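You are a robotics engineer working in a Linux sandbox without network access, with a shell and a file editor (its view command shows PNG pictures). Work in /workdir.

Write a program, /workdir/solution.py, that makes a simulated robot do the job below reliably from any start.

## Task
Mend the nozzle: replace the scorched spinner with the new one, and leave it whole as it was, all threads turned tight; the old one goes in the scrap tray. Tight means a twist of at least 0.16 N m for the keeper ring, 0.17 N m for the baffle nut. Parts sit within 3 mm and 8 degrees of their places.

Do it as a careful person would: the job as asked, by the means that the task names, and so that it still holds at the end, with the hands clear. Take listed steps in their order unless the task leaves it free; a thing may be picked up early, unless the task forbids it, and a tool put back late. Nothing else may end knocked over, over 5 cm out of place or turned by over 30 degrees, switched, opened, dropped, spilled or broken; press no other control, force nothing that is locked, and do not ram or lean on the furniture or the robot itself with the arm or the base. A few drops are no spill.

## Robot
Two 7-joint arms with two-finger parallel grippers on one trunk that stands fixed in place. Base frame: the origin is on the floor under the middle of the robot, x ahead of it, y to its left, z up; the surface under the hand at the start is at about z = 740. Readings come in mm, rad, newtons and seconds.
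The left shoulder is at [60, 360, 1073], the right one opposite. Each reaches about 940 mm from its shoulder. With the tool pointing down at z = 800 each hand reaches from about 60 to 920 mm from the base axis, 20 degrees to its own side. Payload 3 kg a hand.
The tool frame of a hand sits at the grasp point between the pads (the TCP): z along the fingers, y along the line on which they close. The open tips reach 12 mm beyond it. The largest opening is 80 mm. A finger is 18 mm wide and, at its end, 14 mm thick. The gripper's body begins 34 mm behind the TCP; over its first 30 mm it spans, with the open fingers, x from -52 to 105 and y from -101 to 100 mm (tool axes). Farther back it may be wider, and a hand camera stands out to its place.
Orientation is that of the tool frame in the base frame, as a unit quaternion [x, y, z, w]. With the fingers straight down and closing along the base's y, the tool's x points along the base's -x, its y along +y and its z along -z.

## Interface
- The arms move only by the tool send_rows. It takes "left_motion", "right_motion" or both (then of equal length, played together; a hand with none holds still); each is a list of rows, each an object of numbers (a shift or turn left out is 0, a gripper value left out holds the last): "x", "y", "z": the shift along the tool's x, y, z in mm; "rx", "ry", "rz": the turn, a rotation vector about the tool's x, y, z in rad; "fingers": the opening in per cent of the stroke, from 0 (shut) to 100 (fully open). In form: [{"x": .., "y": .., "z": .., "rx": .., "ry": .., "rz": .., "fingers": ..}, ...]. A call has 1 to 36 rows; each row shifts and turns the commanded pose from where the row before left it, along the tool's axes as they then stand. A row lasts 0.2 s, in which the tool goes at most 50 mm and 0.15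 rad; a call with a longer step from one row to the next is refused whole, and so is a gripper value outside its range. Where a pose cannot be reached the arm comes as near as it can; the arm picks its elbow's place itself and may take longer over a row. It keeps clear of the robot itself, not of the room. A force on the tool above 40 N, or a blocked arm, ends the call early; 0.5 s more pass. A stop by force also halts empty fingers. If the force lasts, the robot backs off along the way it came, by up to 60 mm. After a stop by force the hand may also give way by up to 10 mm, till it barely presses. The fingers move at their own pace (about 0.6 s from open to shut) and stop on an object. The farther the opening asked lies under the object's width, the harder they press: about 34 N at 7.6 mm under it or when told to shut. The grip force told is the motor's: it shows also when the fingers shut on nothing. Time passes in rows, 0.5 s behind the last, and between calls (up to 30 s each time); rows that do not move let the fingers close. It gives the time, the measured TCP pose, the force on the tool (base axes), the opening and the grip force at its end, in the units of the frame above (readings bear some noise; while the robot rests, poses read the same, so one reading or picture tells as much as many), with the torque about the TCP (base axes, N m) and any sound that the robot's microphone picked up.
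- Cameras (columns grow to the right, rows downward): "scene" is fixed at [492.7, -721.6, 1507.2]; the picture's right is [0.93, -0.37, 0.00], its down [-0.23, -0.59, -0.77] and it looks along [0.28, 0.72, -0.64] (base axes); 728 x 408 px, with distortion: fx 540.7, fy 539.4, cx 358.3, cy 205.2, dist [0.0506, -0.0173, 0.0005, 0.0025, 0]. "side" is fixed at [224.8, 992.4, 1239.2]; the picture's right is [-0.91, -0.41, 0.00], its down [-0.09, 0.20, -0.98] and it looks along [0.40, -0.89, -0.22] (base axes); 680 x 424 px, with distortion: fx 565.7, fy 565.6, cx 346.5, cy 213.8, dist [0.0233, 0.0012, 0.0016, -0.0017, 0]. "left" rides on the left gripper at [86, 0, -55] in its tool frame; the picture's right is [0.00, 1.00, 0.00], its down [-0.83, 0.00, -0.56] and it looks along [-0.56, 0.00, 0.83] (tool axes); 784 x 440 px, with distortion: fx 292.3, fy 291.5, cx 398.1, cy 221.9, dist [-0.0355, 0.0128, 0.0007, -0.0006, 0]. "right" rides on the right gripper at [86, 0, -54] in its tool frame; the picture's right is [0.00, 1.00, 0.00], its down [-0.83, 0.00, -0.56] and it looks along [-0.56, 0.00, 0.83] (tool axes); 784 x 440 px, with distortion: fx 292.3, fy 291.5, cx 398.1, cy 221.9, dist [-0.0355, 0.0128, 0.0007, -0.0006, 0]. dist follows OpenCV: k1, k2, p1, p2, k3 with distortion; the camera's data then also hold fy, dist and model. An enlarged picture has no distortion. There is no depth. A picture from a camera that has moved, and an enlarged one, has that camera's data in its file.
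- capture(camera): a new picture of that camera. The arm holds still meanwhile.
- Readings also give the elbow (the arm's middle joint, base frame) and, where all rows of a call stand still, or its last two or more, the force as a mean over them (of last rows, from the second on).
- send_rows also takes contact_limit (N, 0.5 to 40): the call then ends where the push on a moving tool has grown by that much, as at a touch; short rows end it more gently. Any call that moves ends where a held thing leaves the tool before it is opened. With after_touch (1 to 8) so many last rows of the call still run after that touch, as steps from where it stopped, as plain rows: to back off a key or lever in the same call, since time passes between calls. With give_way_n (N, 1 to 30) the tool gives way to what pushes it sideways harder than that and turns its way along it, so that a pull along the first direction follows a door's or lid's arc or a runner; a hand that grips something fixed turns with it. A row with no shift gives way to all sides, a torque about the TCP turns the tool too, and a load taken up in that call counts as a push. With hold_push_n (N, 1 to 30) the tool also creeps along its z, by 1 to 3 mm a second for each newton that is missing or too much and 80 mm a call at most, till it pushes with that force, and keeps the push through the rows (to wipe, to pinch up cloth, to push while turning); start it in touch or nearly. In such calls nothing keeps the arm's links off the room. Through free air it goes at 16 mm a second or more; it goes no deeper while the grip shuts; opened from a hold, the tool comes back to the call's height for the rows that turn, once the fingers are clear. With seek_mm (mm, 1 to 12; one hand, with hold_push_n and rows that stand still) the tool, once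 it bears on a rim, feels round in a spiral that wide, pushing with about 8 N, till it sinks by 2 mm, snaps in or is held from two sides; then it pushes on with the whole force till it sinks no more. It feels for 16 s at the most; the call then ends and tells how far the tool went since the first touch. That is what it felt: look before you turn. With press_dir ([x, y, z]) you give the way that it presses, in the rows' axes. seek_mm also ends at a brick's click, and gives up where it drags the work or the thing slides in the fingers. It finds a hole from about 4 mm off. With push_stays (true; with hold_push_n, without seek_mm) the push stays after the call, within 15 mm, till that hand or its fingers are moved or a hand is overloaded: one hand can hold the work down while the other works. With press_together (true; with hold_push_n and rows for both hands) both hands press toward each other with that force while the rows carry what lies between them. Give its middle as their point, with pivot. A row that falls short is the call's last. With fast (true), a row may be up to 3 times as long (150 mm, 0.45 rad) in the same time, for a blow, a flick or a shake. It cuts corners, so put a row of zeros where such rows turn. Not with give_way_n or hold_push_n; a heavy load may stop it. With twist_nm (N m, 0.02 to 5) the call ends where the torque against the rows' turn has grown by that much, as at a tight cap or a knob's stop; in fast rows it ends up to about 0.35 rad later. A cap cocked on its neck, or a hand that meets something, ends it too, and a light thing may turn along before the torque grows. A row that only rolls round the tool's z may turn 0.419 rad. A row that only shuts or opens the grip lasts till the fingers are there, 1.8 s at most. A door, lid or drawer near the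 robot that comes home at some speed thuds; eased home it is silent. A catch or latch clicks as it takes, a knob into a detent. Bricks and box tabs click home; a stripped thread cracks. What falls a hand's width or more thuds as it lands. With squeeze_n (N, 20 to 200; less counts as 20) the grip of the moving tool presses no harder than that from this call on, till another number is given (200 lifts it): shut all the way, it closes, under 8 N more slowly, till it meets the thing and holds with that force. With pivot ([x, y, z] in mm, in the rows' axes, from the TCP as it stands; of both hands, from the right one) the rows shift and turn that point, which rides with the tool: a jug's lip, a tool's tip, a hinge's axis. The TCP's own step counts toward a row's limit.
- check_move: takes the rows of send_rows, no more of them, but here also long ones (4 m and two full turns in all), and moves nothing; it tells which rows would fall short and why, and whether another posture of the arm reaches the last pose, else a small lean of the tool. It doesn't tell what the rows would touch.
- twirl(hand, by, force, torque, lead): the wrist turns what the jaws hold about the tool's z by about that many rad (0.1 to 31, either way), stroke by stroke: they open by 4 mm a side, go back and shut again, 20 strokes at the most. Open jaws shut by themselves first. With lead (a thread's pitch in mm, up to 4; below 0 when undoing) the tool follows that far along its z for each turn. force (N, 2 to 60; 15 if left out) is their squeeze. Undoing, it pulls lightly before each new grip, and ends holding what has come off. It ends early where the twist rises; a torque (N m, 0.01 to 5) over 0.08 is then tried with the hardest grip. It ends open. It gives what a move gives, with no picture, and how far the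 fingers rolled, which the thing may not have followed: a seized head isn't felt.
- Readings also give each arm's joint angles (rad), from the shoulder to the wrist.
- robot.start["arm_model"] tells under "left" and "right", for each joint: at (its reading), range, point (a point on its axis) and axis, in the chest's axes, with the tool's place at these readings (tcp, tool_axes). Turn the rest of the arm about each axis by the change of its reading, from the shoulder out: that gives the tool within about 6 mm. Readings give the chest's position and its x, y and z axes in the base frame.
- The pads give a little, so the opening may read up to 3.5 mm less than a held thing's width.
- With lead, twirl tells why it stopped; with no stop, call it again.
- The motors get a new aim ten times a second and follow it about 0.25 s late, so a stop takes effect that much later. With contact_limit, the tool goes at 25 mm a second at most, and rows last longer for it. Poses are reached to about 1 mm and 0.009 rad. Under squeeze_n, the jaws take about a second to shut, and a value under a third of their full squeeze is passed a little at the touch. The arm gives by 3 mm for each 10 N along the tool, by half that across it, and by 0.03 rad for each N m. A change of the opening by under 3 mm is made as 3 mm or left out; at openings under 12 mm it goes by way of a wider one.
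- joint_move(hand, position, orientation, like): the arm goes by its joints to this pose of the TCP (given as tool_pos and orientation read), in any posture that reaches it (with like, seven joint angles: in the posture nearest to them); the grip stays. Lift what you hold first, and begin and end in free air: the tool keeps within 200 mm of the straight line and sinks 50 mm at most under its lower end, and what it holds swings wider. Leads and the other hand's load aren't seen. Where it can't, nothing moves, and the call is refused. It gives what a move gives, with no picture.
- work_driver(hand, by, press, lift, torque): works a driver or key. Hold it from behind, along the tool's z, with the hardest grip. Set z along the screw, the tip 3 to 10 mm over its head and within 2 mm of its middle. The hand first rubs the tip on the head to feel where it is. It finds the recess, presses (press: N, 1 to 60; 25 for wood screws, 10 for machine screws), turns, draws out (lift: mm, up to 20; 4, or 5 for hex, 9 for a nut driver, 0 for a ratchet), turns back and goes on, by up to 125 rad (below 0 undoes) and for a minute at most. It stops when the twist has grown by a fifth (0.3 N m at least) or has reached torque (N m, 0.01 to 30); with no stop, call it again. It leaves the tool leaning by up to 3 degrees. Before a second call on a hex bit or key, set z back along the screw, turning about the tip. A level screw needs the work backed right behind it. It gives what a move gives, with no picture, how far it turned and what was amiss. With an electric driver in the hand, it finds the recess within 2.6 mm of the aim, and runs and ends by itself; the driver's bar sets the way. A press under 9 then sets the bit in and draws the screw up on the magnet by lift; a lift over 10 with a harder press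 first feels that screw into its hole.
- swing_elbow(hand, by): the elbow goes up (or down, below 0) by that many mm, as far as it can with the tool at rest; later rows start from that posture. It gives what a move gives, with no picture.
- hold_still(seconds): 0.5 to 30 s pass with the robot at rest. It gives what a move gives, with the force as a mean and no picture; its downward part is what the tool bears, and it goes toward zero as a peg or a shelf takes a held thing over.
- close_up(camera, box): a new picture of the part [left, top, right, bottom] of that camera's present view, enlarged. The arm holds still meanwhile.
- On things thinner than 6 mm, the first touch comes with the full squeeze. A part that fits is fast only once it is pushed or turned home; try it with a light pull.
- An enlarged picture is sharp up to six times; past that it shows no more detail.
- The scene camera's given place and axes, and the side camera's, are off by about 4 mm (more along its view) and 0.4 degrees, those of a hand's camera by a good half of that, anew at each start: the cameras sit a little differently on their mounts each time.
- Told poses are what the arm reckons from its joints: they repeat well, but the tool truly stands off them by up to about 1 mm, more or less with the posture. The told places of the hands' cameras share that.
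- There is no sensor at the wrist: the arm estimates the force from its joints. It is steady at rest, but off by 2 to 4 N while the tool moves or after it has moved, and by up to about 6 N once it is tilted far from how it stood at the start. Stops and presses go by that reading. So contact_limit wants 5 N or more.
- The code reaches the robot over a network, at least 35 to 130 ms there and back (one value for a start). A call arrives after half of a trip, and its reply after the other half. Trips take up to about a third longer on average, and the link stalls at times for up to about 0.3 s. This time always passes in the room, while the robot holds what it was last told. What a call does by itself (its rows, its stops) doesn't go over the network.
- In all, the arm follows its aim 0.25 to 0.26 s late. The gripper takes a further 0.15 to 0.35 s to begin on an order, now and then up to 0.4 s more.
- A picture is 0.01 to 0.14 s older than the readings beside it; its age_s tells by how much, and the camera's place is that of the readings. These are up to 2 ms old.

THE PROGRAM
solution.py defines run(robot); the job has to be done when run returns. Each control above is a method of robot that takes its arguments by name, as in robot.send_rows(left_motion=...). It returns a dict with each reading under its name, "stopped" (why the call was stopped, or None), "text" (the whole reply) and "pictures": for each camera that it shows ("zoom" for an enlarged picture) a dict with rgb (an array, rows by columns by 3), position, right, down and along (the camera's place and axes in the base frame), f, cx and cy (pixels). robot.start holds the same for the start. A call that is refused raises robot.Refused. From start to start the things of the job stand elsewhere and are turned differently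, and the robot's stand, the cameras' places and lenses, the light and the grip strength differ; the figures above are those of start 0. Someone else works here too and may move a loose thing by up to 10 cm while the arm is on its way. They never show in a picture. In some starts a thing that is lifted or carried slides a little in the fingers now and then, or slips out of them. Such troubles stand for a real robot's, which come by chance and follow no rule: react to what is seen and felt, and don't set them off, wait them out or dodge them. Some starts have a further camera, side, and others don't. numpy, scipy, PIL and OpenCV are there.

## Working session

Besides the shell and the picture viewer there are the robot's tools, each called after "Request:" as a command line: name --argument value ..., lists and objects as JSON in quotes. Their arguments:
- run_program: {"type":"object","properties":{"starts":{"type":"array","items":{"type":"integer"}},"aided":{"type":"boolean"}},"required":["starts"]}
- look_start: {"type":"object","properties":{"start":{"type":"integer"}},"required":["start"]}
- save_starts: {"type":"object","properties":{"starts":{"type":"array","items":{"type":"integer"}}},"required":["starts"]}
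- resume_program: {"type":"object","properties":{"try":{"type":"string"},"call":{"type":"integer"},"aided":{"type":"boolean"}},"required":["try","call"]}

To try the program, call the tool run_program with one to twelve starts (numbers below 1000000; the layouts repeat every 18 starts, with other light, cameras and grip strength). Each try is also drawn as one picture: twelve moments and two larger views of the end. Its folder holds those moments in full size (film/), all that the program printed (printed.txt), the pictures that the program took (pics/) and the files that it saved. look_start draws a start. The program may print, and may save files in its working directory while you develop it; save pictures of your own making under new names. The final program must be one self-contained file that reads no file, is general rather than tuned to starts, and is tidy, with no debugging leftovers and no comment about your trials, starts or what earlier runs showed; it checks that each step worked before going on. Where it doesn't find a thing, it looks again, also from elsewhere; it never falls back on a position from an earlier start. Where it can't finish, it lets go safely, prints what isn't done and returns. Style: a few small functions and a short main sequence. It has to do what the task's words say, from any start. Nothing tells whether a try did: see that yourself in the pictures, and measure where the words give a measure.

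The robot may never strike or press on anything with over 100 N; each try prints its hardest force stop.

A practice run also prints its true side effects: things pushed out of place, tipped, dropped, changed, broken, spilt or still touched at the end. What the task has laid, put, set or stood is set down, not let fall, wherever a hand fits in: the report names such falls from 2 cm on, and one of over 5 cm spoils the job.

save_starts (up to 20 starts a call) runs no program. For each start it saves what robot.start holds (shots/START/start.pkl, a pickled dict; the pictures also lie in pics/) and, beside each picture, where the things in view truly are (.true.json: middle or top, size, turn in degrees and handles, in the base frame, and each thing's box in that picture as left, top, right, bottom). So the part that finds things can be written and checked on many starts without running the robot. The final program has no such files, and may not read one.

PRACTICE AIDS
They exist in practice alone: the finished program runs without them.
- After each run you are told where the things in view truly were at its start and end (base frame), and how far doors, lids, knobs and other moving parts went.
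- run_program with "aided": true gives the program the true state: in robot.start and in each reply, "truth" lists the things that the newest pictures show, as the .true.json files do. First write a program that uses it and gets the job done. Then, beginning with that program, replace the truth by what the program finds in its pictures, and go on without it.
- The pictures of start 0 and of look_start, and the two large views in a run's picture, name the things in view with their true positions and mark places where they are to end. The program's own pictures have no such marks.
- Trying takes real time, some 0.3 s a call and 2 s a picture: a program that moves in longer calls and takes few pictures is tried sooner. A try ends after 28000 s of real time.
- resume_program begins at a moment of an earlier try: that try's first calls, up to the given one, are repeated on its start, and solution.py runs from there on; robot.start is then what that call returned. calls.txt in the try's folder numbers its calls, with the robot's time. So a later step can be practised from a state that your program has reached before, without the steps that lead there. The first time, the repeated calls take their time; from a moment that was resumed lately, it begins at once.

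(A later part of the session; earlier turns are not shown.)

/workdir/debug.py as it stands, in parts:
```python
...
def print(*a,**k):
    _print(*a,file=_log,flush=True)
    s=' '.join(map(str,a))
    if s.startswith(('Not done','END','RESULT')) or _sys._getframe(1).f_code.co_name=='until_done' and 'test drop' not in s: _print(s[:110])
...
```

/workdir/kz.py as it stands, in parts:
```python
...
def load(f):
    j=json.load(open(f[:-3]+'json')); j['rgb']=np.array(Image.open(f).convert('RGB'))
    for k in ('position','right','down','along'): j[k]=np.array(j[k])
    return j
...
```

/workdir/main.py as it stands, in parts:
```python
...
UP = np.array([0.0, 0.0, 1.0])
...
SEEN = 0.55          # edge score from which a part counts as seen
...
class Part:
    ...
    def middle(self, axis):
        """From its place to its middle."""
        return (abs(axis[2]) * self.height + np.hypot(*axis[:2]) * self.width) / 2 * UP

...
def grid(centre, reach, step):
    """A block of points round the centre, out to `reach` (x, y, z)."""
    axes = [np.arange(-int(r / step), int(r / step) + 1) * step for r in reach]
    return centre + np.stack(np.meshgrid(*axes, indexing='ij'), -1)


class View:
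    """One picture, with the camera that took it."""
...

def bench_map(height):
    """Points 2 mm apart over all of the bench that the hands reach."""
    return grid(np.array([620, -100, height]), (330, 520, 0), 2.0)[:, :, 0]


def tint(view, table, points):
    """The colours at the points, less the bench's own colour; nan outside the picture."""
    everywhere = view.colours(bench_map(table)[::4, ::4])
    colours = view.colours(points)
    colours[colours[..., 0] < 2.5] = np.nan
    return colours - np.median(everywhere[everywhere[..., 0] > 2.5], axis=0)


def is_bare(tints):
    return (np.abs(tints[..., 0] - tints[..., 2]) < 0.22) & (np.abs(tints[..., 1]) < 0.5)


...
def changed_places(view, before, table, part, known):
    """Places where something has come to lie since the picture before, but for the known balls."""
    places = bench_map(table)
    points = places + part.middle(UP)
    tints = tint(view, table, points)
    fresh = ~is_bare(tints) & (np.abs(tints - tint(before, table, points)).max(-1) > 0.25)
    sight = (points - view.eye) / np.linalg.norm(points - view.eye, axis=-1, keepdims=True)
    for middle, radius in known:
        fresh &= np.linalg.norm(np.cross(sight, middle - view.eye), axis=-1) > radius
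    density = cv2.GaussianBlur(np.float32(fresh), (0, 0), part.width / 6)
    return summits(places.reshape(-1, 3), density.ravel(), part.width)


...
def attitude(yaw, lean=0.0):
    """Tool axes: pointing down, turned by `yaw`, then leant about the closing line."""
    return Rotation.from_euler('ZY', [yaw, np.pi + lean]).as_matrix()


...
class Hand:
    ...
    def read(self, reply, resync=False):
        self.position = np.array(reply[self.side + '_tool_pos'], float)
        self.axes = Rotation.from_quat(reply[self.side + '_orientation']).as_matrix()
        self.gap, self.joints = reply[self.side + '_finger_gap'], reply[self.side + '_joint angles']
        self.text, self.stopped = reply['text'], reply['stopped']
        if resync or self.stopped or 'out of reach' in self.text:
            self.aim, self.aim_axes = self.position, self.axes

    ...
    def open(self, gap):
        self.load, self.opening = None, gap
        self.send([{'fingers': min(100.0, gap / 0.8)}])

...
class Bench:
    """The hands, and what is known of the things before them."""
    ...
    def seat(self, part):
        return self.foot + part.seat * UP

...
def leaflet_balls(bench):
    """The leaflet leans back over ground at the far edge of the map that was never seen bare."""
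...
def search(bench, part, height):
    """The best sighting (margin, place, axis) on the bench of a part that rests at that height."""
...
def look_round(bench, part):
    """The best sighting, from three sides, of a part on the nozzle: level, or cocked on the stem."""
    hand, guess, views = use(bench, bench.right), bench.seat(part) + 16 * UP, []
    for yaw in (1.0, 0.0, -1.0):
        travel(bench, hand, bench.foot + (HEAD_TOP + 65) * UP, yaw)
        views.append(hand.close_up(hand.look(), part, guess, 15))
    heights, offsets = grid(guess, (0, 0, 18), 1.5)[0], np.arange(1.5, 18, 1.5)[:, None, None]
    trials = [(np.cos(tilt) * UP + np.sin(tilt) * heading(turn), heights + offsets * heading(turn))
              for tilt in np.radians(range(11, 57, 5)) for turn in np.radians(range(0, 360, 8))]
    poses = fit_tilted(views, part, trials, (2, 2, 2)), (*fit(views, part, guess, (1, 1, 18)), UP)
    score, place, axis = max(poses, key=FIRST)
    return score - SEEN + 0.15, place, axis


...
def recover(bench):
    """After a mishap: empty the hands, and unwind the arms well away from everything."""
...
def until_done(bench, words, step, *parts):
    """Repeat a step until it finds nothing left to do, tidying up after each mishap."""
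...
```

View /workdir/ov.png

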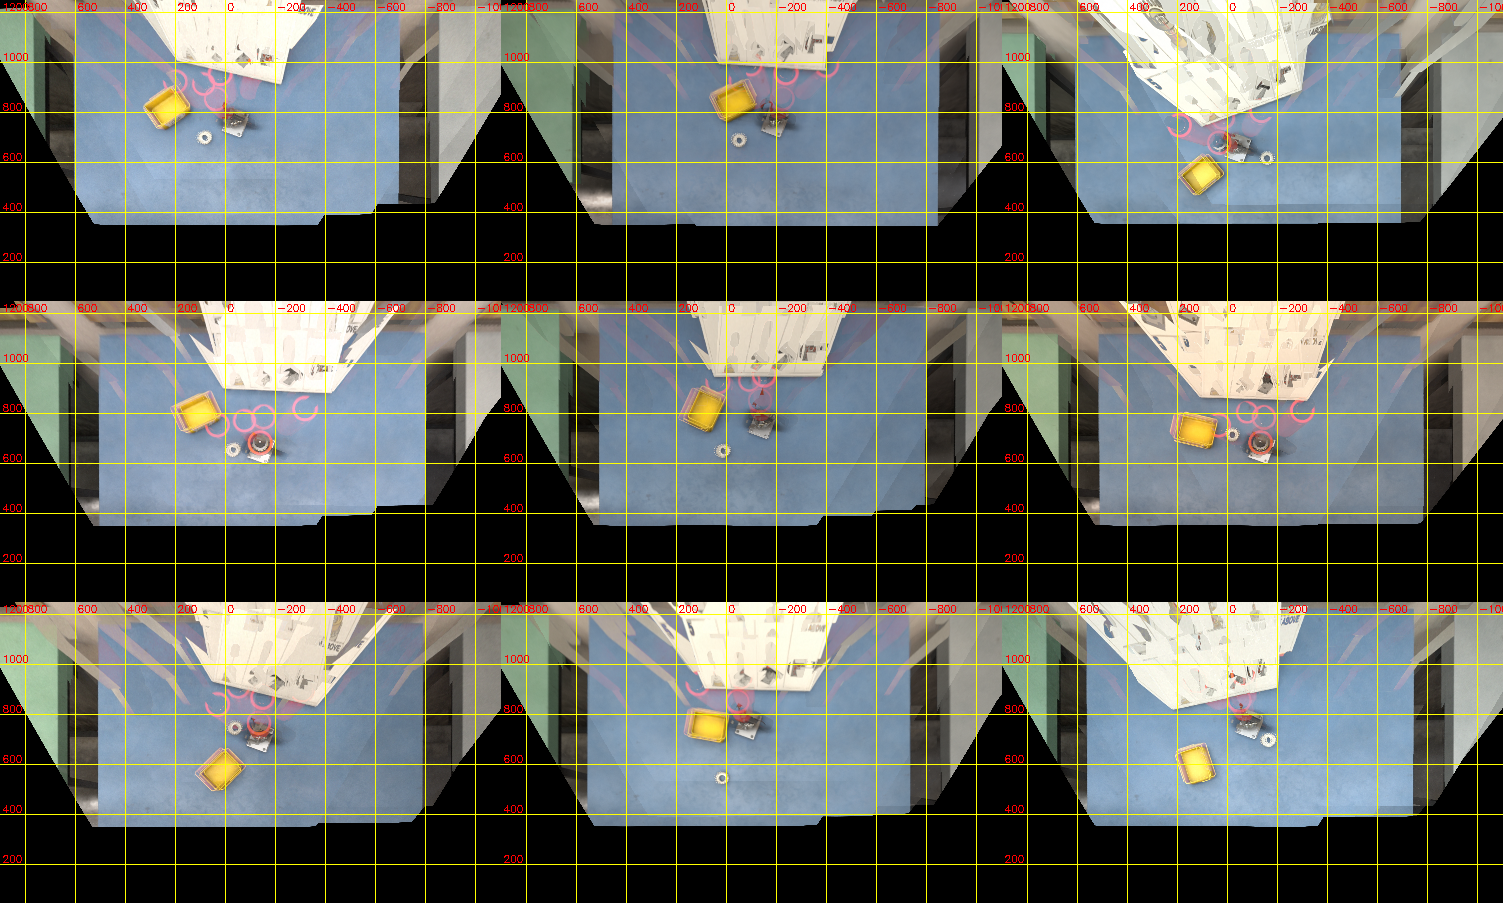

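```bash
cd /workdir && n=$(grep -n "closed to 26.8" runs/062_start524/log.txt | head -1 | cut -d: -f1); sed -n "$((n-48)),$((n+42))p" runs/062_start524/log.txt | grep -v "check:" | cut -c1-190; grep -A12 "look_round" runs/062_start525/log.txt | grep "alt" | awk '{print $(NF-4),$(NF-3),$(NF-5),$(NF-6)}' | head -5;  grep -A4 "look_round" runs/062_start525/log.txt | grep "alt" | cut -c1-120| head
```

```text
  plan (array([587.25,  94.14, 770.1 ]), np.float64(2.849999999999998), -0.45)
    #212 646s send_ right=10 [513.4, 116.0, 951.4] yaw 2.85 lean 0.95 F [-1.5, 1.5, 1.0] gap 58.7 
    #213 648s send_ right=7 [584.1, 94.1, 951.1] yaw 2.85 lean -0.00 F [-0.4, -2.2, 2.1] gap 58.7 
  FIT18 inspect new spinner [571.67  95.64 739.4 ] score 0.24 d_guess [-12.25   0.5    0.  ] err [ -7.33   2.64 -16.6 ] tilt 90 yaw 73.0
      alt [ 0.96 -0.29  0.  ] [583.92  91.54 739.4 ] score 0.42 err [ 4.92 -1.46 -1.1 ]
      alt [ 0.94 -0.34  0.  ] [583.52  92.29 739.4 ] score 0.44 err [ 4.52 -0.71 -1.1 ]
 search new spinner #215
    #216 654s send_ right=22 [560.6, -130.7, 1079.1] yaw -0.00 lean 0.14 F [-0.4, 0.0, 1.0] gap 58.7 
    #217 655s send_ right=1 [560.4, -130.4, 1079.5] yaw -0.00 lean 0.15 F [-0.9, 0.7, 0.9] gap 79.6 
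  FIT19 search new spinner [ 771.55 -149.05  739.4 ] score 0.45 d_guess [-0.45  0.95  0.  ] err [ 192.55 -242.05  -16.6 ] tilt 90 yaw 73.0
  COLOUR new spinner [ 0.07 -0.23 -0.78] brown 1.09
  FIT20 search new spinner [576.9   91.15 739.4 ] score 0.20 d_guess [ -9.1  -10.85   0.  ] err [ -2.1   -1.85 -16.6 ] tilt 90 yaw 73.0
  COLOUR new spinner [-0.06 -0.08 -0.1 ] brown 0.12
    #221 658s send_ right=6 [519.2, 89.4, 1079.4] yaw -0.00 lean 0.15 F [-0.8, -0.2, 1.0] gap 79.6 
  FIT21 search new spinner [590.   88.4 739.4] score 0.26 d_guess [ 2.  -1.6  0. ] err [ 11.   -4.6 -16.6] tilt 90 yaw 73.0
  COLOUR new spinner [ 0.09 -0.09 -0.3 ] brown 0.47
    #224 662s send_ right=12 [601.4, -379.7, 1078.9] yaw 0.00 lean 0.15 F [-1.3, -0.2, 1.1] gap 79.6 
  FIT22 search new spinner [744.    8.1 739.4] score 0.55 d_guess [0.  0.1 0. ] err [165.  -84.9 -16.6] tilt 90 yaw 73.0
      alt [-0. -0. -1.] [741.15   2.6  739.4 ] score 0.48 err [162.15 -90.4  -16.6 ]
  COLOUR new spinner [ 0.11 -0.12 -0.54] brown 0.76
  FIT23 search new spinner [574.15  93.   739.4 ] score 0.19 d_guess [-5.85 -9.    0.  ] err [ -4.85   0.   -16.6 ] tilt 90 yaw 73.0
  COLOUR new spinner [ 0.06 -0.03 -0.09] brown 0.19
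    #228 666s send_ right=7 [699.8, -149.8, 1078.4] yaw 0.00 lean 0.15 F [-2.2, 0.1, 0.8] gap 79.6 
  FIT24 search new spinner [ 684.8 -137.7  739.4] score 0.55 d_guess [2.8 0.3 0. ] err [ 105.8 -230.7  -16.6] tilt 90 yaw 73.0
      alt [-0. -0. -1.] [ 682.65 -136.45  739.4 ] score 0.41 err [ 103.65 -229.45  -16.6 ]
  COLOUR new spinner [ 0.19 -0.   -0.32] brown 0.52
  FIT25 search new spinner [566.    97.85 739.4 ] score 0.23 d_guess [-14.    -0.15   0.  ] err [-13.     4.85 -16.6 ] tilt 90 yaw 73.0
      alt [ 0.96 -0.29  0.  ] [586.55  88.35 739.4 ] score 0.40 err [ 7.55 -4.65 -1.1 ]
  COLOUR new spinner [-0.02 -0.13 -0.23] brown 0.35
    #232 670s send_ right=8 [400.8, -129.8, 1078.5] yaw -0.00 lean 0.15 F [-1.1, -3.0, 1.9] gap 79.6 
  FIT26 search new spinner [593.4   99.05 739.4 ] score 0.23 d_guess [ 1.4  -0.95  0.  ] err [ 14.4    6.05 -16.6 ] tilt 90 yaw 73.0
  COLOUR new spinner [0.34 0.23 0.06] brown 0.05
 look_round new spinner #234
    #235 674s send_ right=9 [660.6, -139.6, 989.2] yaw 1.01 lean -0.00 F [-0.9, 0.4, 2.5] gap 79.6 
    #238 677s send_ right=8 [658.8, -141.1, 989.5] yaw 0.00 lean 0.00 F [-0.9, -0.5, 0.2] gap 79.6 
    #241 679s send_ right=8 [659.1, -141.5, 989.4] yaw -1.00 lean 0.00 F [-0.4, -1.2, 0.3] gap 79.6 
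  FIT27 <genexpr> new spinner [ 657.88 -140.83  875.4 ] score 0.34 d_guess [ 1.  1. -2.] err [  78.88 -233.83  127.29] tilt 90 yaw 73.0
      alt [-0.15  0.11  0.98] [ 658.74 -140.52  875.4 ] score 0.40 err [  79.74 -233.52  123.74]
      alt [-0.19  0.01  0.98] [ 658.8  -140.85  875.4 ] score 0.40 err [  79.8  -233.85  123.74]
      alt [-0.19 -0.01  0.98] [ 658.75 -140.9   875.45] score 0.41 err [  79.75 -233.9   123.79]
      alt [-0.19  0.04  0.98] [ 658.83 -141.04  875.4 ] score 0.40 err [  79.83 -234.04  123.74]
      alt [-0.19 -0.04  0.98] [ 658.88 -140.86  875.4 ] score 0.41 err [  79.88 -233.86  123.74]
 grasp new spinner #243
    #244 686s send_ right=1 [659.0, -141.4, 989.5] yaw -1.00 lean 0.00 F [-0.4, -1.3, 0.2] gap 61.8 
    #245 688s send_ right=8 [658.6, -141.3, 951.1] yaw 0.07 lean 0.00 F [-0.8, -0.3, 3.1] gap 61.8 
    #246 690s send_ right=2 conta=10 [658.3, -140.8, 949.2] yaw 0.07 lean 0.00 F [0.1, -1.2, 2.8] gap 61.8 
    #247 693s send_ right=14 conta=8 [659.1, -140.7, 894.4] yaw 0.07 lean 0.00 F [0.3, 0.0, -0.4] gap 61.8 
    #248 694s send_ right=1 squee=200 [659.1, -140.6, 894.4] yaw 0.07 lean -0.01 F [2.9, -2.3, 0.7] gap 26.8 
flip: the fingers closed to 26.8 mm, not on the part
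 recover #248
 empty_hands #248
    #249 696s send_ right=1 [659.0, -140.6, 894.4] yaw 0.07 lean -0.01 F [1.0, -0.5, 0.1] gap 61.8 
    #250 697s send_ right=4 [658.9, -141.4, 951.9] yaw 0.07 lean -0.01 F [0.1, -0.6, -0.4] gap 61.8 
    #251 700s send_ right=12 [399.4, -469.5, 1088.2] yaw 0.00 lean -0.00 F [-1.3, -0.1, -0.2] gap 61.8 
    #252 701s joint like=[0.11, -0.185, 0.089, 2.084, 0.017, 1.244, 0.192] posit=[399.4, -469.5, 1088.2] orien=[0.0, 0.9999915001083735, 0.003999966000433493, 0.0009999915001083733] [399.1, 
    #253 703s joint like=[0.269, 0.023, 0.094, 1.716, -0.002, 1.405, 0.361] posit=[400.0, 469.9, 1088.2] orien=[0.002999956500946102, 0.9999855003153674, -0.001999971000630735, 0.00399994200
 search new spinner #253
    #254 705s send_ right=10 [560.5, -129.1, 1081.9] yaw 0.00 lean 0.15 F [-0.4, -0.1, 0.2] gap 61.8 
    #255 706s send_ right=1 [560.4, -129.4, 1081.8] yaw -0.00 lean 0.15 F [-0.3, 0.1, 0.2] gap 79.8 
  FIT28 search new spinner [ 770.65 -150.    739.4 ] score 0.47 d_guess [-1.35  0.    0.  ] err [ 191.65 -243.    -16.6 ] tilt 90 yaw 73.0
  COLOUR new spinner [ 0.03 -0.29 -0.83] brown 1.15
  FIT29 search new spinner [575.95  90.65 739.4 ] score 0.20 d_guess [-10.05 -11.35   0.  ] err [ -3.05  -2.35 -16.6 ] tilt 90 yaw 73.0
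      alt [-0.97  0.24  0.  ] [580.25  94.5  739.4 ] score 0.49 err [ 1.25  1.5  -1.1 ]
      alt [-0.96  0.29  0.  ] [579.4   90.65 739.4 ] score 0.68 err [ 0.4  -2.35 -1.1 ]
  COLOUR new spinner [0.46 0.3  0.13] brown 0.04
  FIT30 search new spinner [838.7  126.85 739.4 ] score 0.23 d_guess [-9.3  10.85  0.  ] err [259.7   33.85 -16.6 ] tilt 90 yaw 73.0
  COLOUR new spinner [-1.   -1.16 -1.29] brown 1.45
 choose new spinner #259
  plan (array([576.08,  91.68, 770.1 ]), np.float64(-0.30000000000000093), -0.45)
 choose new spinner #260
  plan (array([576.08,  91.68, 770.1 ]), np.float64(-0.30000000000000093), -0.45)
    #263 712s send_ right=7 [578.5, 90.9, 952.7] yaw -0.30 lean -0.00 F [-2.4, -0.7, 0.7] gap 79.8 
  FIT31 inspect new spinner [590.    92.05 739.4 ] score 0.24 d_guess [10.6  1.4  0. ] err [ 11.    -0.95 -16.6 ] tilt 90 yaw 73.0
      alt [-0.97  0.24  0.  ] [579.4  91.4 739.4] score 0.46 err [ 0.4 -1.6 -1.1]
      alt [-0.96  0.29  0.  ] [579.    89.85 739.4 ] score 0.47 err [ 0.   -3.15 -1.1 ]
 grasp new spinner #265
 choose new spinner #265
  plan (array([575.68,  90.88, 770.1 ]), np.float64(-0.30000000000000093), -0.45)
    #267 714s send_ right=1 [578.8, 91.2, 952.4] yaw -0.30 lean 0.00 F [-2.2, -0.6, 0.7] gap 61.8 
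    #268 715s send_ right=4 [553.5, 97.7, 952.2] yaw -0.30 lean -0.45 F [-1.5, 0.4, 0.4] gap 61.8 
    #269 722s send_ right=28 conta=10 [553.9, 98.4, 820.3] yaw -0.30 lean -0.45 F [-0.8, 0.9, 1.0] gap 61.8 
    #270 725s send_ right=14 conta=8 [576.1, 91.5, 771.5] yaw -0.30 lean -0.45 F [-1.9, 1.5, 1.0] gap 61.8 
    #271 727s send_ right=1 squee=200 [576.1, 91.5, 771.2] yaw -0.30 lean -0.45 F [-1.9, 1.6, 1.0] gap 46.0 
 lift new spinner #271
    #272 728s send_ right=3 [567.9, 92.9, 789.6] yaw -0.30 lean -0.45 F [-1.4, -0.9, 1.9] gap 46.0 
 park #272
 choose new spinner #272
  plan (array([626.35,  48.67, 762.67]), np.float64(2.6999999999999975), 0.7)
    #274 731s send_ right=10 [556.3, 96.8, 971.6] yaw -0.30 lean -0.45 F [-0.9, -1.3, 1.3] gap 46.0 
    #275 738s send_ right=30 [586.5, 67.5, 971.3] yaw 2.69 lean 0.70 F [-3.1, 2.3, 1.2] gap 46.0 
    #276 746s send_ right=36 conta=10 [598.6, 62.5, 798.4] yaw 2.69 lean 0.70 F [-1.7, 2.0, -0.4] gap 46.0 
err [ 0.42 score
err [ 0.41 score
err [ 0.43 score
err [ 0.42 score
err [ 0.41 score
```

```bash
cd /workdir && python - <<'EOF'
import glob,re,numpy as np
for f in sorted(glob.glob('runs/*/log.txt')):
    L=open(f).read().split('\n'); out=[]
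    for i,l in enumerate(L):
        if l.startswith(' look_round'):
            best=(0,''); j=i+1
            while j<len(L) and L[j].startswith('  '):
                m=re.search(r'score (\d\.\d+).*err \[([^\]]*)\]',L[j])
                if m and float(m.group(1))>best[0]: best=(float(m.group(1)),np.linalg.norm(np.array(m.group(2).split(),float)))
                j+=1
            if best[0]: out.append('%s %.2f %s'%(l.split()[2][:4],best[0],'TRUE' if best[1]<12 else 'f'))
    if out: print(f[5:-8],'; '.join(out[:8]))
EOF
```

```text
029_start12 ring 0.86 TRUE; ring 0.81 TRUE
029_start13 bump 0.81 TRUE; spin 0.39 TRUE; spin 0.37 TRUE; spin 0.38 TRUE; spin 0.36 TRUE; spin 0.37 TRUE; spin 0.40 TRUE; spin 0.37 TRUE
029_start15 bump 0.78 TRUE; ring 0.92 TRUE; spin 0.67 TRUE
029_start16 bump 0.83 TRUE; spin 0.33 f; spin 0.37 f
029_start17 bump 0.80 TRUE
029_start2 disc 0.39 f; disc 0.37 f
029_start8 bump 0.80 TRUE
030_start1 bump 0.77 TRUE; ring 0.78 TRUE; spin 0.68 TRUE; ring 0.30 f; ring 0.28 f; ring 0.23 f; ring 0.22 f; ring 0.30 f
030_start10 bump 0.69 TRUE; spin 0.69 TRUE; ring 0.60 TRUE
030_start13 bump 0.81 TRUE
030_start15 bump 0.85 TRUE; ring 0.91 TRUE; spin 0.69 TRUE; bump 0.79 TRUE
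030_start16 bump 0.62 TRUE
030_start4 ring 0.86 TRUE; spin 0.77 TRUE; spin 0.45 f; spin 0.42 f; spin 0.42 f; spin 0.43 f; spin 0.42 f; spin 0.44 f
030_start8 bump 0.79 TRUE
031_start112 nut 0.74 TRUE
031_start115 disc 0.59 TRUE; spin 0.53 TRUE
031_start117 ring 0.78 TRUE
031_start120 bump 0.18 f; bump 0.15 f; bump 0.17 f; bump 0.16 f; bump 0.17 f; bump 0.18 f; bump 0.13 f; bump 0.20 f
042_start303 bump 0.75 TRUE
053_start422 spin 0.55 f
053_start500 spin 0.58 f
053_start503 spin 0.60 f
053_start507 spin 0.59 f
053_start510 spin 0.55 f
057_start515 spin 0.31 f; spin 0.30 f
062_start515 spin 0.30 f
062_start521 spin 0.29 f
062_start524 spin 0.41 f; spin 0.41 f; bump 0.71 TRUE
062_start525 bump 0.19 f; bump 0.17 f; bump 0.18 f; bump 0.42 f; bump 0.17 f; bump 0.41 f; bump 0.43 f; bump 0.42 f
062_start530 spin 0.42 f; spin 0.42 f
```

```bash
cd /workdir && python - <<'EOF'
s=open('main.py').read()
def rep(a,b):
    global s
    assert s.count(a)==1,(s.count(a),a)
    s=s.replace(a,b)
rep("return score - SEEN + 0.15, place, axis","return score - SEEN + 0.08, place, axis")
rep('''def bench_map(height):
    """Points 2 mm apart over all of the bench that the hands reach."""
    return grid(np.array([620, -100, height]), (330, 520, 0), 2.0)[:, :, 0]
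''','''def bench_map(height, reach=(330, 520, 0)):
    """Points 2 mm apart over the part of the bench where the hands work."""
    return grid(np.array([620, -100, height]), reach, 2.0)[:, :, 0]
''')
rep('''    places = bench_map(table)
    points = places + part.middle(UP)
''','''    places = bench_map(table, (400, 760, 0))    # what was dropped may have rolled far
    points = places + part.middle(UP)
''')
open('main.py','w').write(s)
EOF
grep -n "NOZZLE\|take_stock\|^ search new" runs/062_start525/log.txt | head -4; sed -n 30,50p runs/062_start525/calls.txt | tr '\n' ';'; ls runs/062_start525/pics | sed -n 30,70p | grep png | tr '\n' ' '; cat runs/062_start525/pics/021_right.json
```

```text
29: NOZZLE [ 760.  -139.8  740.2] handle 248.0 shift [-4.95  0.85  2.1 ] tray (array([802.46,  81.85, 744.  ]), np.float64(2.7049653955004844))
30:take_stock new spinner #35
37: search new spinner #46
30 41.0 s send_rows;31 41.1 s capture;32 44.1 s send_rows;33 45.8 s send_rows;34 47.2 s send_rows;35 48.0 s send_rows;36 49.8 s send_rows;37 51.4 s send_rows;38 51.5 s capture;39 54.1 s send_rows;40 54.2 s capture;41 58.0 s send_rows;42 58.1 s capture;43 61.0 s send_rows;44 61.0 s capture;45 64.0 s send_rows;46 64.2 s capture;47 66.5 s send_rows;48 66.6 s capture;49 67.0 s close_up;50 67.2 s close_up;021_right.png 022_zoom.png 028_right.png 037_right.png 046_right.png 048_right.png 051_right.png 053_right.png 056_right.png 058_right.png 059_zoom.png 060_zoom.png 061_zoom.png 064_right.png 065_zoom.png 088_right.png 089_zoom.png 092_right.png 093_zoom.png 1001_right.png 1002_zoom.png {"position": [669.7, -140.4, 1005.7], "right": [-0.0003, 1.0, 0.0021], "down": [0.8284, -0.0009, 0.5603], "along": [0.5603, 0.0019, -0.8284], "f": 292.3, "cx": 398.1, "cy": 221.9, "fy": 291.5, "dist": [-0.0355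, 0.0128, 0.0007, -0.0006, 0], "model": "radial", "age_s": 0.05}
```

```bash
cd /workdir && for n in 037 046 048 051 053 056 058 064; do echo -n "$n "; cut -c1-45 runs/062_start525/pics/${n}_right.json; echo; done; cat > h17.py <<'EOF'


def run(robot):
    import json; from PIL import Image
    bench = Bench(robot); A = lambda *v: np.array(v, float)
    bench.right.first_joints = [0.035, -0.361, 0.077, 2.131, 0.028, 1.37, 0.101]
    bench.foot = A(760, -139.8, 740.2); bench.table = 740.2; bench.handle = np.radians(248); bench.right.camera_shift = A(-4.95, 0.85, 2.1); bench.right.camera_doubt = 0
    bench.tray = A(802.46, 81.85, 744), 2.705
    for part in bench.parts: part.at, part.fast = bench.seat(part), True
    bench.old.at = A(803, 79, 740.2); bench.bumper.at = None; bench.bumper.fast = False
    for cam in _pk.loads(_zl.decompress(_b64.b64decode(BEFORE))):
        cam['rgb'] = cv2.imdecode(cam['rgb'], 1)
        bench.before.append(View(cam, attitude(0, 0.15) @ bench.right.camera_shift))
        bench.bare = bench.bare | is_bare(tint(bench.before[-1], bench.table, bench_map(bench.table)))
    bench.leaflet = leaflet_balls(bench)
    recover(bench)
    print('RESULT', until_done(bench, 'bumper', put_on, bench.bumper))
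    until_done(bench, 'withdraw', withdraw)
import zlib as _zl, base64 as _b64
EOF
python - <<'EOF'
import json,pickle,zlib,base64,cv2,numpy as np
from PIL import Image
C=[]
for n in '046 048 051 053 056'.split():
    cam=json.load(open(f'/workdir/runs/062_start525/pics/{n}_right.json'))
    cam={k:(np.array(v) if isinstance(v,list) else v) for k,v in cam.items()}
    cam['rgb']=cv2.imencode('.jpg',np.asarray(Image.open(f'/workdir/runs/062_start525/pics/{n}_right.png').convert('RGB')),[1,93])[1]; C.append(cam)
open('/workdir/h17.py','a').write('BEFORE=%r\n'%base64.b64encode(zlib.compress(pickle.dumps(C))))
EOF
cat main.py h17.py debug.py > solution.py; ls -la solution.py
```

```text
037 {"position": [673.7, -140.6, 1039.1], "right"

046 {"position": [482.9, -129.2, 1148.0], "right"

048 {"position": [443.5, 89.8, 1147.8], "right": 

051 {"position": [523.4, -376.7, 1147.6], "right"

053 {"position": [622.7, -150.4, 1146.8], "right"

056 {"position": [323.4, -129.6, 1146.5], "right"

058 {"position": [482.2, -128.8, 1147.2], "right"

064 {"position": [673.3, -139.4, 1019.8], "right"

-rw-r--r-- 1 agent agent 447349 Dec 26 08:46 solution.py
```

Request:
resume_program --try "062_start525" --call 489 --aided true

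```text
start 525: the program ran to its end; ended at 1720 s after 196 calls; force stops 0; side effects: none; picture: runs/063_start525/film.png
truly, at the start (base frame, mm): spinner middle [651.0, 12.0, 748.0], turned 10.0 degrees; baffle disc middle [760.0, -140.0, 909.0], turned -20.0 degrees; keeper ring middle [760.0, -140.0, 897.0], turned -20.0 degrees; baffle nut middle [760.0, -140.0, 919.0], turned -20.0 degrees; rubber bumper middle [760.0, -140.0, 883.0], turned -20.0 degrees; scrap top [802.0, 82.0, 744.0], turned 155.0 degrees
truly, at the end (base frame, mm): spinner middle [760.0, -140.0, 888.0], turned -26.0 degrees; baffle disc middle [760.0, -140.0, 909.0], turned -20.0 degrees; keeper ring middle [760.0, -140.0, 897.0], turned 150.0 degrees; baffle nut middle [760.0, -140.0, 919.0], turned 167.0 degrees; rubber bumper middle [760.0, -140.0, 883.0], turned 32.0 degrees; scorched spinner middle [803.0, 79.0, 752.0], turned 82.0 degrees; scrap top [803.0, 82.0, 744.0], turned 155.0 degrees
bumper: it is nowhere to be seen
bumper: the arm does not reach there
RESULT True
END sim 1720 s, real 163 s, cpu 51
```

```bash
cd /workdir && grep -v "send_ right=[0-9]* \[.* gap [0-9.]* $\|check:\|joint like" runs/063_start525/log.txt | awk '/FIT/{split($0,a,"err \\["); split(a[2],b," "); e=sqrt(b[1]^2+b[2]^2); keep=(e<40)} /FIT|alt/{if(!keep) next} {print}' | cut -c1-210 | head -90
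```

```text
 recover #0
 empty_hands #0
put_on rubber bumper #3
 search rubber bumper #3
  FIT10 search rubber bumper [ 727.6  -813.85  740.2 ] score 0.18 d_guess [ -0.4  -13.85   0.  ] err [ 19.6  -34.85  -1.8 ] tilt 90 yaw -68.0
  FIT15 search rubber bumper [ 733.25 -793.25  740.2 ] score 0.10 d_guess [-10.75   0.75   0.  ] err [ 25.25 -14.25  -1.8 ] tilt 90 yaw -68.0
  FIT16 search rubber bumper [ 703.   -763.85  740.2 ] score 0.22 d_guess [ 9.   -1.85  0.  ] err [-5.   15.15 -1.8 ] tilt 90 yaw -68.0
      alt [-0.91 -0.41  0.  ] [ 700.6  -764.05  740.2 ] score 0.41 err [-7.4  14.95  0.7 ]
      alt [0.91 0.41 0.  ] [ 700.45 -763.75  740.2 ] score 0.41 err [-7.55 15.25  0.7 ]
      alt [ 0.54 -0.84  0.  ] [ 702.   -764.65  740.2 ] score 0.40 err [-6.   14.35  0.7 ]
 look_round rubber bumper #31
 search rubber bumper #40
  FIT28 search rubber bumper [ 721.05 -813.85  740.2 ] score 0.17 d_guess [ -6.95 -13.85   0.  ] err [ 13.05 -34.85  -1.8 ] tilt 90 yaw -68.0
  FIT33 search rubber bumper [ 731.85 -780.    740.2 ] score 0.10 d_guess [-12.15  14.     0.  ] err [23.85 -1.   -1.8 ] tilt 90 yaw -68.0
  FIT35 search rubber bumper [ 700.75 -763.9   740.2 ] score 0.21 d_guess [ 6.75 -1.9   0.  ] err [-7.25 15.1  -1.8 ] tilt 90 yaw -68.0
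      alt [0.87 0.5  0.  ] [ 701.95 -763.75  740.2 ] score 0.40 err [-6.05 15.25  0.7 ]
      alt [0.91 0.41 0.  ] [ 701.   -765.35  740.2 ] score 0.41 err [-7.   13.65  0.7 ]
      alt [ 0.54 -0.84  0.  ] [ 704.5 -769.1  740.2] score 0.41 err [-3.5  9.9  0.7]
      alt [-0.91 -0.41  0.  ] [ 701.9 -766.9  740.2] score 0.41 err [-6.1 12.1  0.7]
 look_round rubber bumper #67
 search rubber bumper #76
  FIT47 search rubber bumper [ 710.55 -787.8   740.2 ] score 0.16 d_guess [-13.45   8.2    0.  ] err [ 2.55 -8.8  -1.8 ] tilt 90 yaw -68.0
      alt [0.93 0.36 0.  ] [ 710.85 -786.5   740.2 ] score 0.49 err [ 2.85 -7.5   0.7 ]
      alt [-0.93 -0.36  0.  ] [ 710.85 -786.3   740.2 ] score 0.49 err [ 2.85 -7.3   0.7 ]
  FIT52 search rubber bumper [ 719.25 -782.25  740.2 ] score 0.16 d_guess [-10.75   9.75   0.  ] err [11.25 -3.25 -1.8 ] tilt 90 yaw -68.0
  FIT54 search rubber bumper [ 693.15 -764.    740.2 ] score 0.21 d_guess [  5.15 -14.     0.  ] err [-14.85  15.    -1.8 ] tilt 90 yaw -68.0
      alt [-0.87 -0.5   0.  ] [ 701.5  -763.25  740.2 ] score 0.40 err [-6.5  15.75  0.7 ]
      alt [0.87 0.5  0.  ] [ 702.05 -764.3   740.2 ] score 0.41 err [-5.95 14.7   0.7 ]
      alt [0.91 0.41 0.  ] [ 700.85 -764.95  740.2 ] score 0.42 err [-7.15 14.05  0.7 ]
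      alt [-0.91 -0.41  0.  ] [ 700.85 -764.8   740.2 ] score 0.42 err [-7.15 14.2   0.7 ]
 look_round rubber bumper #104
bumper: it is nowhere to be seen
 recover #113
 empty_hands #113
put_on rubber bumper #116
 choose rubber bumper #116
  plan (array([ 710.09, -786.74,  777.66]), np.float64(3.4499999999999975), 0.1)
 choose rubber bumper #118
  plan (array([ 710.09, -786.74,  777.66]), np.float64(3.4499999999999975), 0.1)
    #122 1579s send_ right=25 [706.4, -785.5, 954.3] yaw -2.87 lean 0.00 F [0.7, 0.3, 2.9] gap 79.9 >> right hand out of reach, approached as far as the arm can: row 25 (row 25: joint 7 at its end (1 is at the 
bumper: the arm does not reach there
 recover #122
 empty_hands #122
put_on rubber bumper #125
 choose rubber bumper #125
  plan (array([ 710.09, -786.74,  777.66]), np.float64(3.4499999999999975), 0.1)
 choose rubber bumper #127
  plan (array([ 710.09, -786.74,  777.66]), np.float64(3.4499999999999975), 0.1)
    #132 1605s send_ right=25 conta=10 [704.9, -788.2, 831.7] yaw -2.84 lean 0.10 F [0.8, -0.6, 3.8] gap 79.9 
  FIT56 inspect rubber bumper [ 703.5  -777.95  740.2 ] score 0.21 d_guess [-7.35  8.55  0.  ] err [-4.5   1.05 -1.8 ] tilt 90 yaw -68.0
      alt [0.95 0.31 0.  ] [ 706.75 -776.35  740.2 ] score 0.43 err [-1.25  2.65  0.7 ]
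      alt [0.89 0.45 0.  ] [ 708.65 -779.8   740.2 ] score 0.41 err [ 0.65 -0.8   0.7 ]
      alt [ 0.59 -0.81  0.  ] [ 698.3  -791.65  740.2 ] score 0.40 err [ -9.7  -12.65   0.7 ]
      alt [0.93 0.36 0.  ] [ 706.1 -778.4  740.2] score 0.59 err [-1.9  0.6  0.7]
      alt [0.91 0.41 0.  ] [ 707.25 -779.25  740.2 ] score 0.51 err [-0.75 -0.25  0.7 ]
 grasp rubber bumper #134
 choose rubber bumper #134
  plan (array([ 706.1, -778.4,  777.7]), np.float64(3.4499999999999975), 0.0)
    #139 1616s send_ right=25 conta=10 [706.1, -778.6, 832.1] yaw -2.84 lean -0.00 F [1.1, -0.2, 1.9] gap 74.0 
    #140 1619s send_ right=14 conta=8 [705.7, -777.7, 777.8] yaw -2.84 lean -0.00 F [0.4, -0.2, 3.4] gap 74.0 
    #141 1621s send_ right=1 squee=200 [705.5, -778.1, 777.8] yaw -2.83 lean -0.00 F [0.4, -0.4, 3.3] gap 30.3 
 lift rubber bumper #141
 park #142
 choose rubber bumper #142
  plan (array([ 572.49, -146.4 ,  783.66]), np.float64(-1.2000000000000004), 0.95)
    #147 1644s send_ right=36 conta=10 [583.7, -176.1, 807.7] yaw -1.20 lean 0.95 F [2.7, -1.0, 3.1] gap 29.9 
    #148 1646s send_ right=5 conta=10 [576.2, -157.5, 794.4] yaw -1.20 lean 0.95 F [3.4, -0.9, 0.9] gap 29.9 
    #149 1647s send_ right=19 conta=6 [575.5, -156.0, 788.9] yaw -1.20 lean 0.95 F [1.9, -0.4, 2.2] gap 29.9 >> stopped in row 5 (right hand): touch
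put_on rubber bumper #151
 choose rubber bumper #151
  plan (array([ 562.14, -127.09,  795.2 ]), np.float64(0.4499999999999986), 0.0)
 choose rubber bumper #152
  plan (array([ 562.14, -127.09,  795.2 ]), np.float64(0.4499999999999986), 0.0)
    #156 1663s send_ right=22 conta=10 [561.4, -127.4, 849.0] yaw 0.45 lean -0.00 F [0.5, -0.1, 2.8] gap 71.4 
  FIT57 inspect rubber bumper [ 585.31 -162.45  740.2 ] score 0.23 d_guess [ 12.3  -12.85   0.  ] err [-1.69  9.55  0.2 ] tilt 0 yaw 49.0
 search rubber bumper #158
  FIT58 search rubber bumper [ 588.  -172.4  740.2] score 1.00 d_guess [ 0.  -0.4  0. ] err [ 1.  -0.4  0.2] tilt 0 yaw 49.0
      alt [-0. -0. -1.] [ 588.15 -172.55  740.2 ] score 0.40 err [ 1.15 -0.55  0.2 ]
  FIT61 search rubber bumper [ 588.  -172.4  740.2] score 1.00 d_guess [-2.   1.6  0. ] err [ 1.  -0.4  0.2] tilt 0 yaw 49.0
      alt [-0. -0. -1.] [ 588.   -172.65  740.2 ] score 0.40 err [ 1.   -0.65  0.2 ]
 choose rubber bumper #166
  plan (array([ 580.61, -148.52,  795.2 ]), np.float64(0.2999999999999987), 0.0)
 choose rubber bumper #167
  plan (array([ 580.61, -148.52,  795.2 ]), np.float64(0.2999999999999987), 0.0)
    #170 1677s send_ right=22 conta=10 [581.0, -148.2, 849.4] yaw 0.30 lean 0.00 F [0.8, 0.2, 2.8] gap 80.1 
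  FIT62 inspect rubber bumper [ 587.   -171.25  740.2 ] score 0.98 d_guess [-1.    1.15  0.  ] err [0.   0.75 0.2 ] tilt 0 yaw 49.0
      alt [-0. -0. -1.] [ 586.45 -171.1   740.2 ] score 0.51 err [-0.55  0.9   0.2 ]
 grasp rubber bumper #172
 choose rubber bumper #172
  plan (array([ 579.61, -147.37,  795.2 ]), np.float64(0.2999999999999987), 0.0)
```

```bash
cd /workdir && diff final_051.py main.py; awk 'length>110' main.py; python -m pyflakes main.py 2>/dev/null; cp main.py solution.py; cp main.py final_064.py
```

```text
25a26
> ARM = 716.0          # from shoulder to wrist, with the elbow all but straight
61a63
>     faint: float = 0.0      # how much less those score than the ones of its top
66a69
>     turned: bool = False    # since it was last put on the nozzle
110c113,114
<                  ((3.3, 11.2, ALL), (12, 11.7, FAR), (12.1, 0.3, NEAR)), pitch=1.0, thread=6.1),
---
>                  ((3.3, 11.2, ALL), (4.1, 12, ALL), (12, 11.7, FAR), (12.1, 0.3, NEAR)),
>                  faint=0.12, pitch=1.0, thread=6.1),
116c120
<                  pitch=1.5, thread=5.2),
---
>                  faint=0.15, pitch=1.5, thread=5.2),
216,218c220,222
< def bench_map(height):
<     """Points 2 mm apart over all of the bench that the hands reach."""
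<     return grid(np.array([620, -100, height]), (330, 520, 0), 2.0)[:, :, 0]
---
> def bench_map(height, reach=(330, 520, 0)):
>     """Points 2 mm apart over the part of the bench where the hands work."""
>     return grid(np.array([620, -100, height]), reach, 2.0)[:, :, 0]
253c257
<     places = bench_map(table)
---
>     places = bench_map(table, (400, 760, 0))    # what was dropped may have rolled far
321a326
>         self.first_joints = self.joints
326c331
<         self.gap = reply[self.side + '_finger_gap']
---
>         self.gap, self.joints = reply[self.side + '_finger_gap'], reply[self.side + '_joint angles']
385a391,397
>     def repose(self, like):
>         """Keep the tool's pose, but take the posture nearest to these joint angles if the arm can."""
>         pose = {'position': self.position.tolist(),
>                 'orientation': Rotation.from_matrix(self.axes).as_quat().tolist()}
>         with suppress(self.robot.Refused):
>             self.read(self.robot.joint_move(hand=self.side, like=list(like), **pose), resync=True)
> 
424a437,444
> def forearm(hand, path, axes):
>     """The places of the wrist while the TCP is at the points of the path, and the forearm's axes."""
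>     flange = path - 207 * axes[:, 2]
>     arm = Rotation.from_euler('ZY', [bearing(hand.shoulder - flange[0]), -0.3]).as_matrix()
>     inward = arm[:, 0] - (arm[:, 0] @ axes[:, 2]) * axes[:, 2]
>     return flange + 88 * inward / np.linalg.norm(inward), arm
> 
> 
429,431d448
<     flange = path - 207 * axes[:, 2]
<     arm = Rotation.from_euler('ZY', [bearing(hand.shoulder - flange[0]), -0.3]).as_matrix()
<     inward = arm[:, 0] - (arm[:, 0] @ axes[:, 2]) * axes[:, 2]
433c450
<                room_round([FOREARM_BOX], flange + 88 * inward / np.linalg.norm(inward), arm, balls),
---
>                room_round([FOREARM_BOX], *forearm(hand, path, axes), balls),
538,540c555,557
<         stretch = level(path - 190 * axes[:, 2], hand.shoulder)
<         if room > least_room and stretch.max() < 805:
<             strain = abs(stretch.max() - 600) / 50 + 4 * max(0, 320 - stretch.min(), stretch.max() - 780)
---
>         stretch = np.linalg.norm(forearm(hand, path, axes)[0] - hand.shoulder, axis=1)
>         if room > least_room and stretch.max() < ARM:
>             strain = abs(stretch.max() - 520) / 50 + 4 * max(0, 235 - stretch.min(), stretch.max() - 695)
625,626c642,647
<     axes = [UP] + [-UP] * bool(part.under and not upright)
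<     poses = [(*fit([view], part, guess, reach, axis), axis) for axis in axes]
---
>     def merit(pose):
>         return pose[0] + 0.045 * (pose[2][2] == part.axis[2])
>     best = *fit([view], part, guess, reach), UP
>     if part.under and not upright:
>         flipped = *fit([view], part, guess, reach, -UP), -UP
>         best = flipped if merit(flipped) + part.faint > merit(best) else best
630,631c651,653
<         poses.append(fit_tilted([view], part, [(heading(turn), places) for turn in turns], (2, 2, 0)))
<     return max(poses, key=lambda pose: pose[0] + 0.045 * (pose[2][2] == part.axis[2]))
---
>         on_rim = fit_tilted([view], part, [(heading(turn), places) for turn in turns], (2, 2, 0))
>         best = max(best, on_rim, key=merit)
>     return best
676c698
<     return score - SEEN + 0.15, place, axis
---
>     return score - SEEN + 0.08, place, axis
851c873
<     if not hand.feel(tcp - 10 * UP, step=2, contact_limit=6):
---
>     if not hand.feel(tcp - 25 * UP, step=2, contact_limit=6):
889c911
<     part.at, part.fast = bench.seat(part), False
---
>     part.at, part.fast, part.turned = bench.seat(part), False, False
900a923
>         part.turned = True
918c941
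<     """After a mishap: set down what is still held, and lift the hands clear."""
---
>     """Set down what is still held, and lift the hands clear."""
928a952,963
> def recover(bench):
>     """After a mishap: empty the hands, and unwind the arms well away from everything."""
>     for hand in (bench.right, bench.left):
>         if hand.joints[3] < 0.45:    # an elbow that has gone past straight does not come back by rows
>             hand.repose([*hand.joints[:3], 1.0, *hand.joints[4:]])
>     empty_hands(bench)
>     for hand in (bench.right, bench.left):
>         with suppress(Mishap):
>             rest(bench, hand)
>             hand.repose(hand.first_joints)
> 
> 
1000c1035
<     elif part.pitch and not part.fast:
---
>     elif part.pitch and not part.turned:
1020c1055
<                 empty_hands(bench)
---
>                 recover(bench)
```

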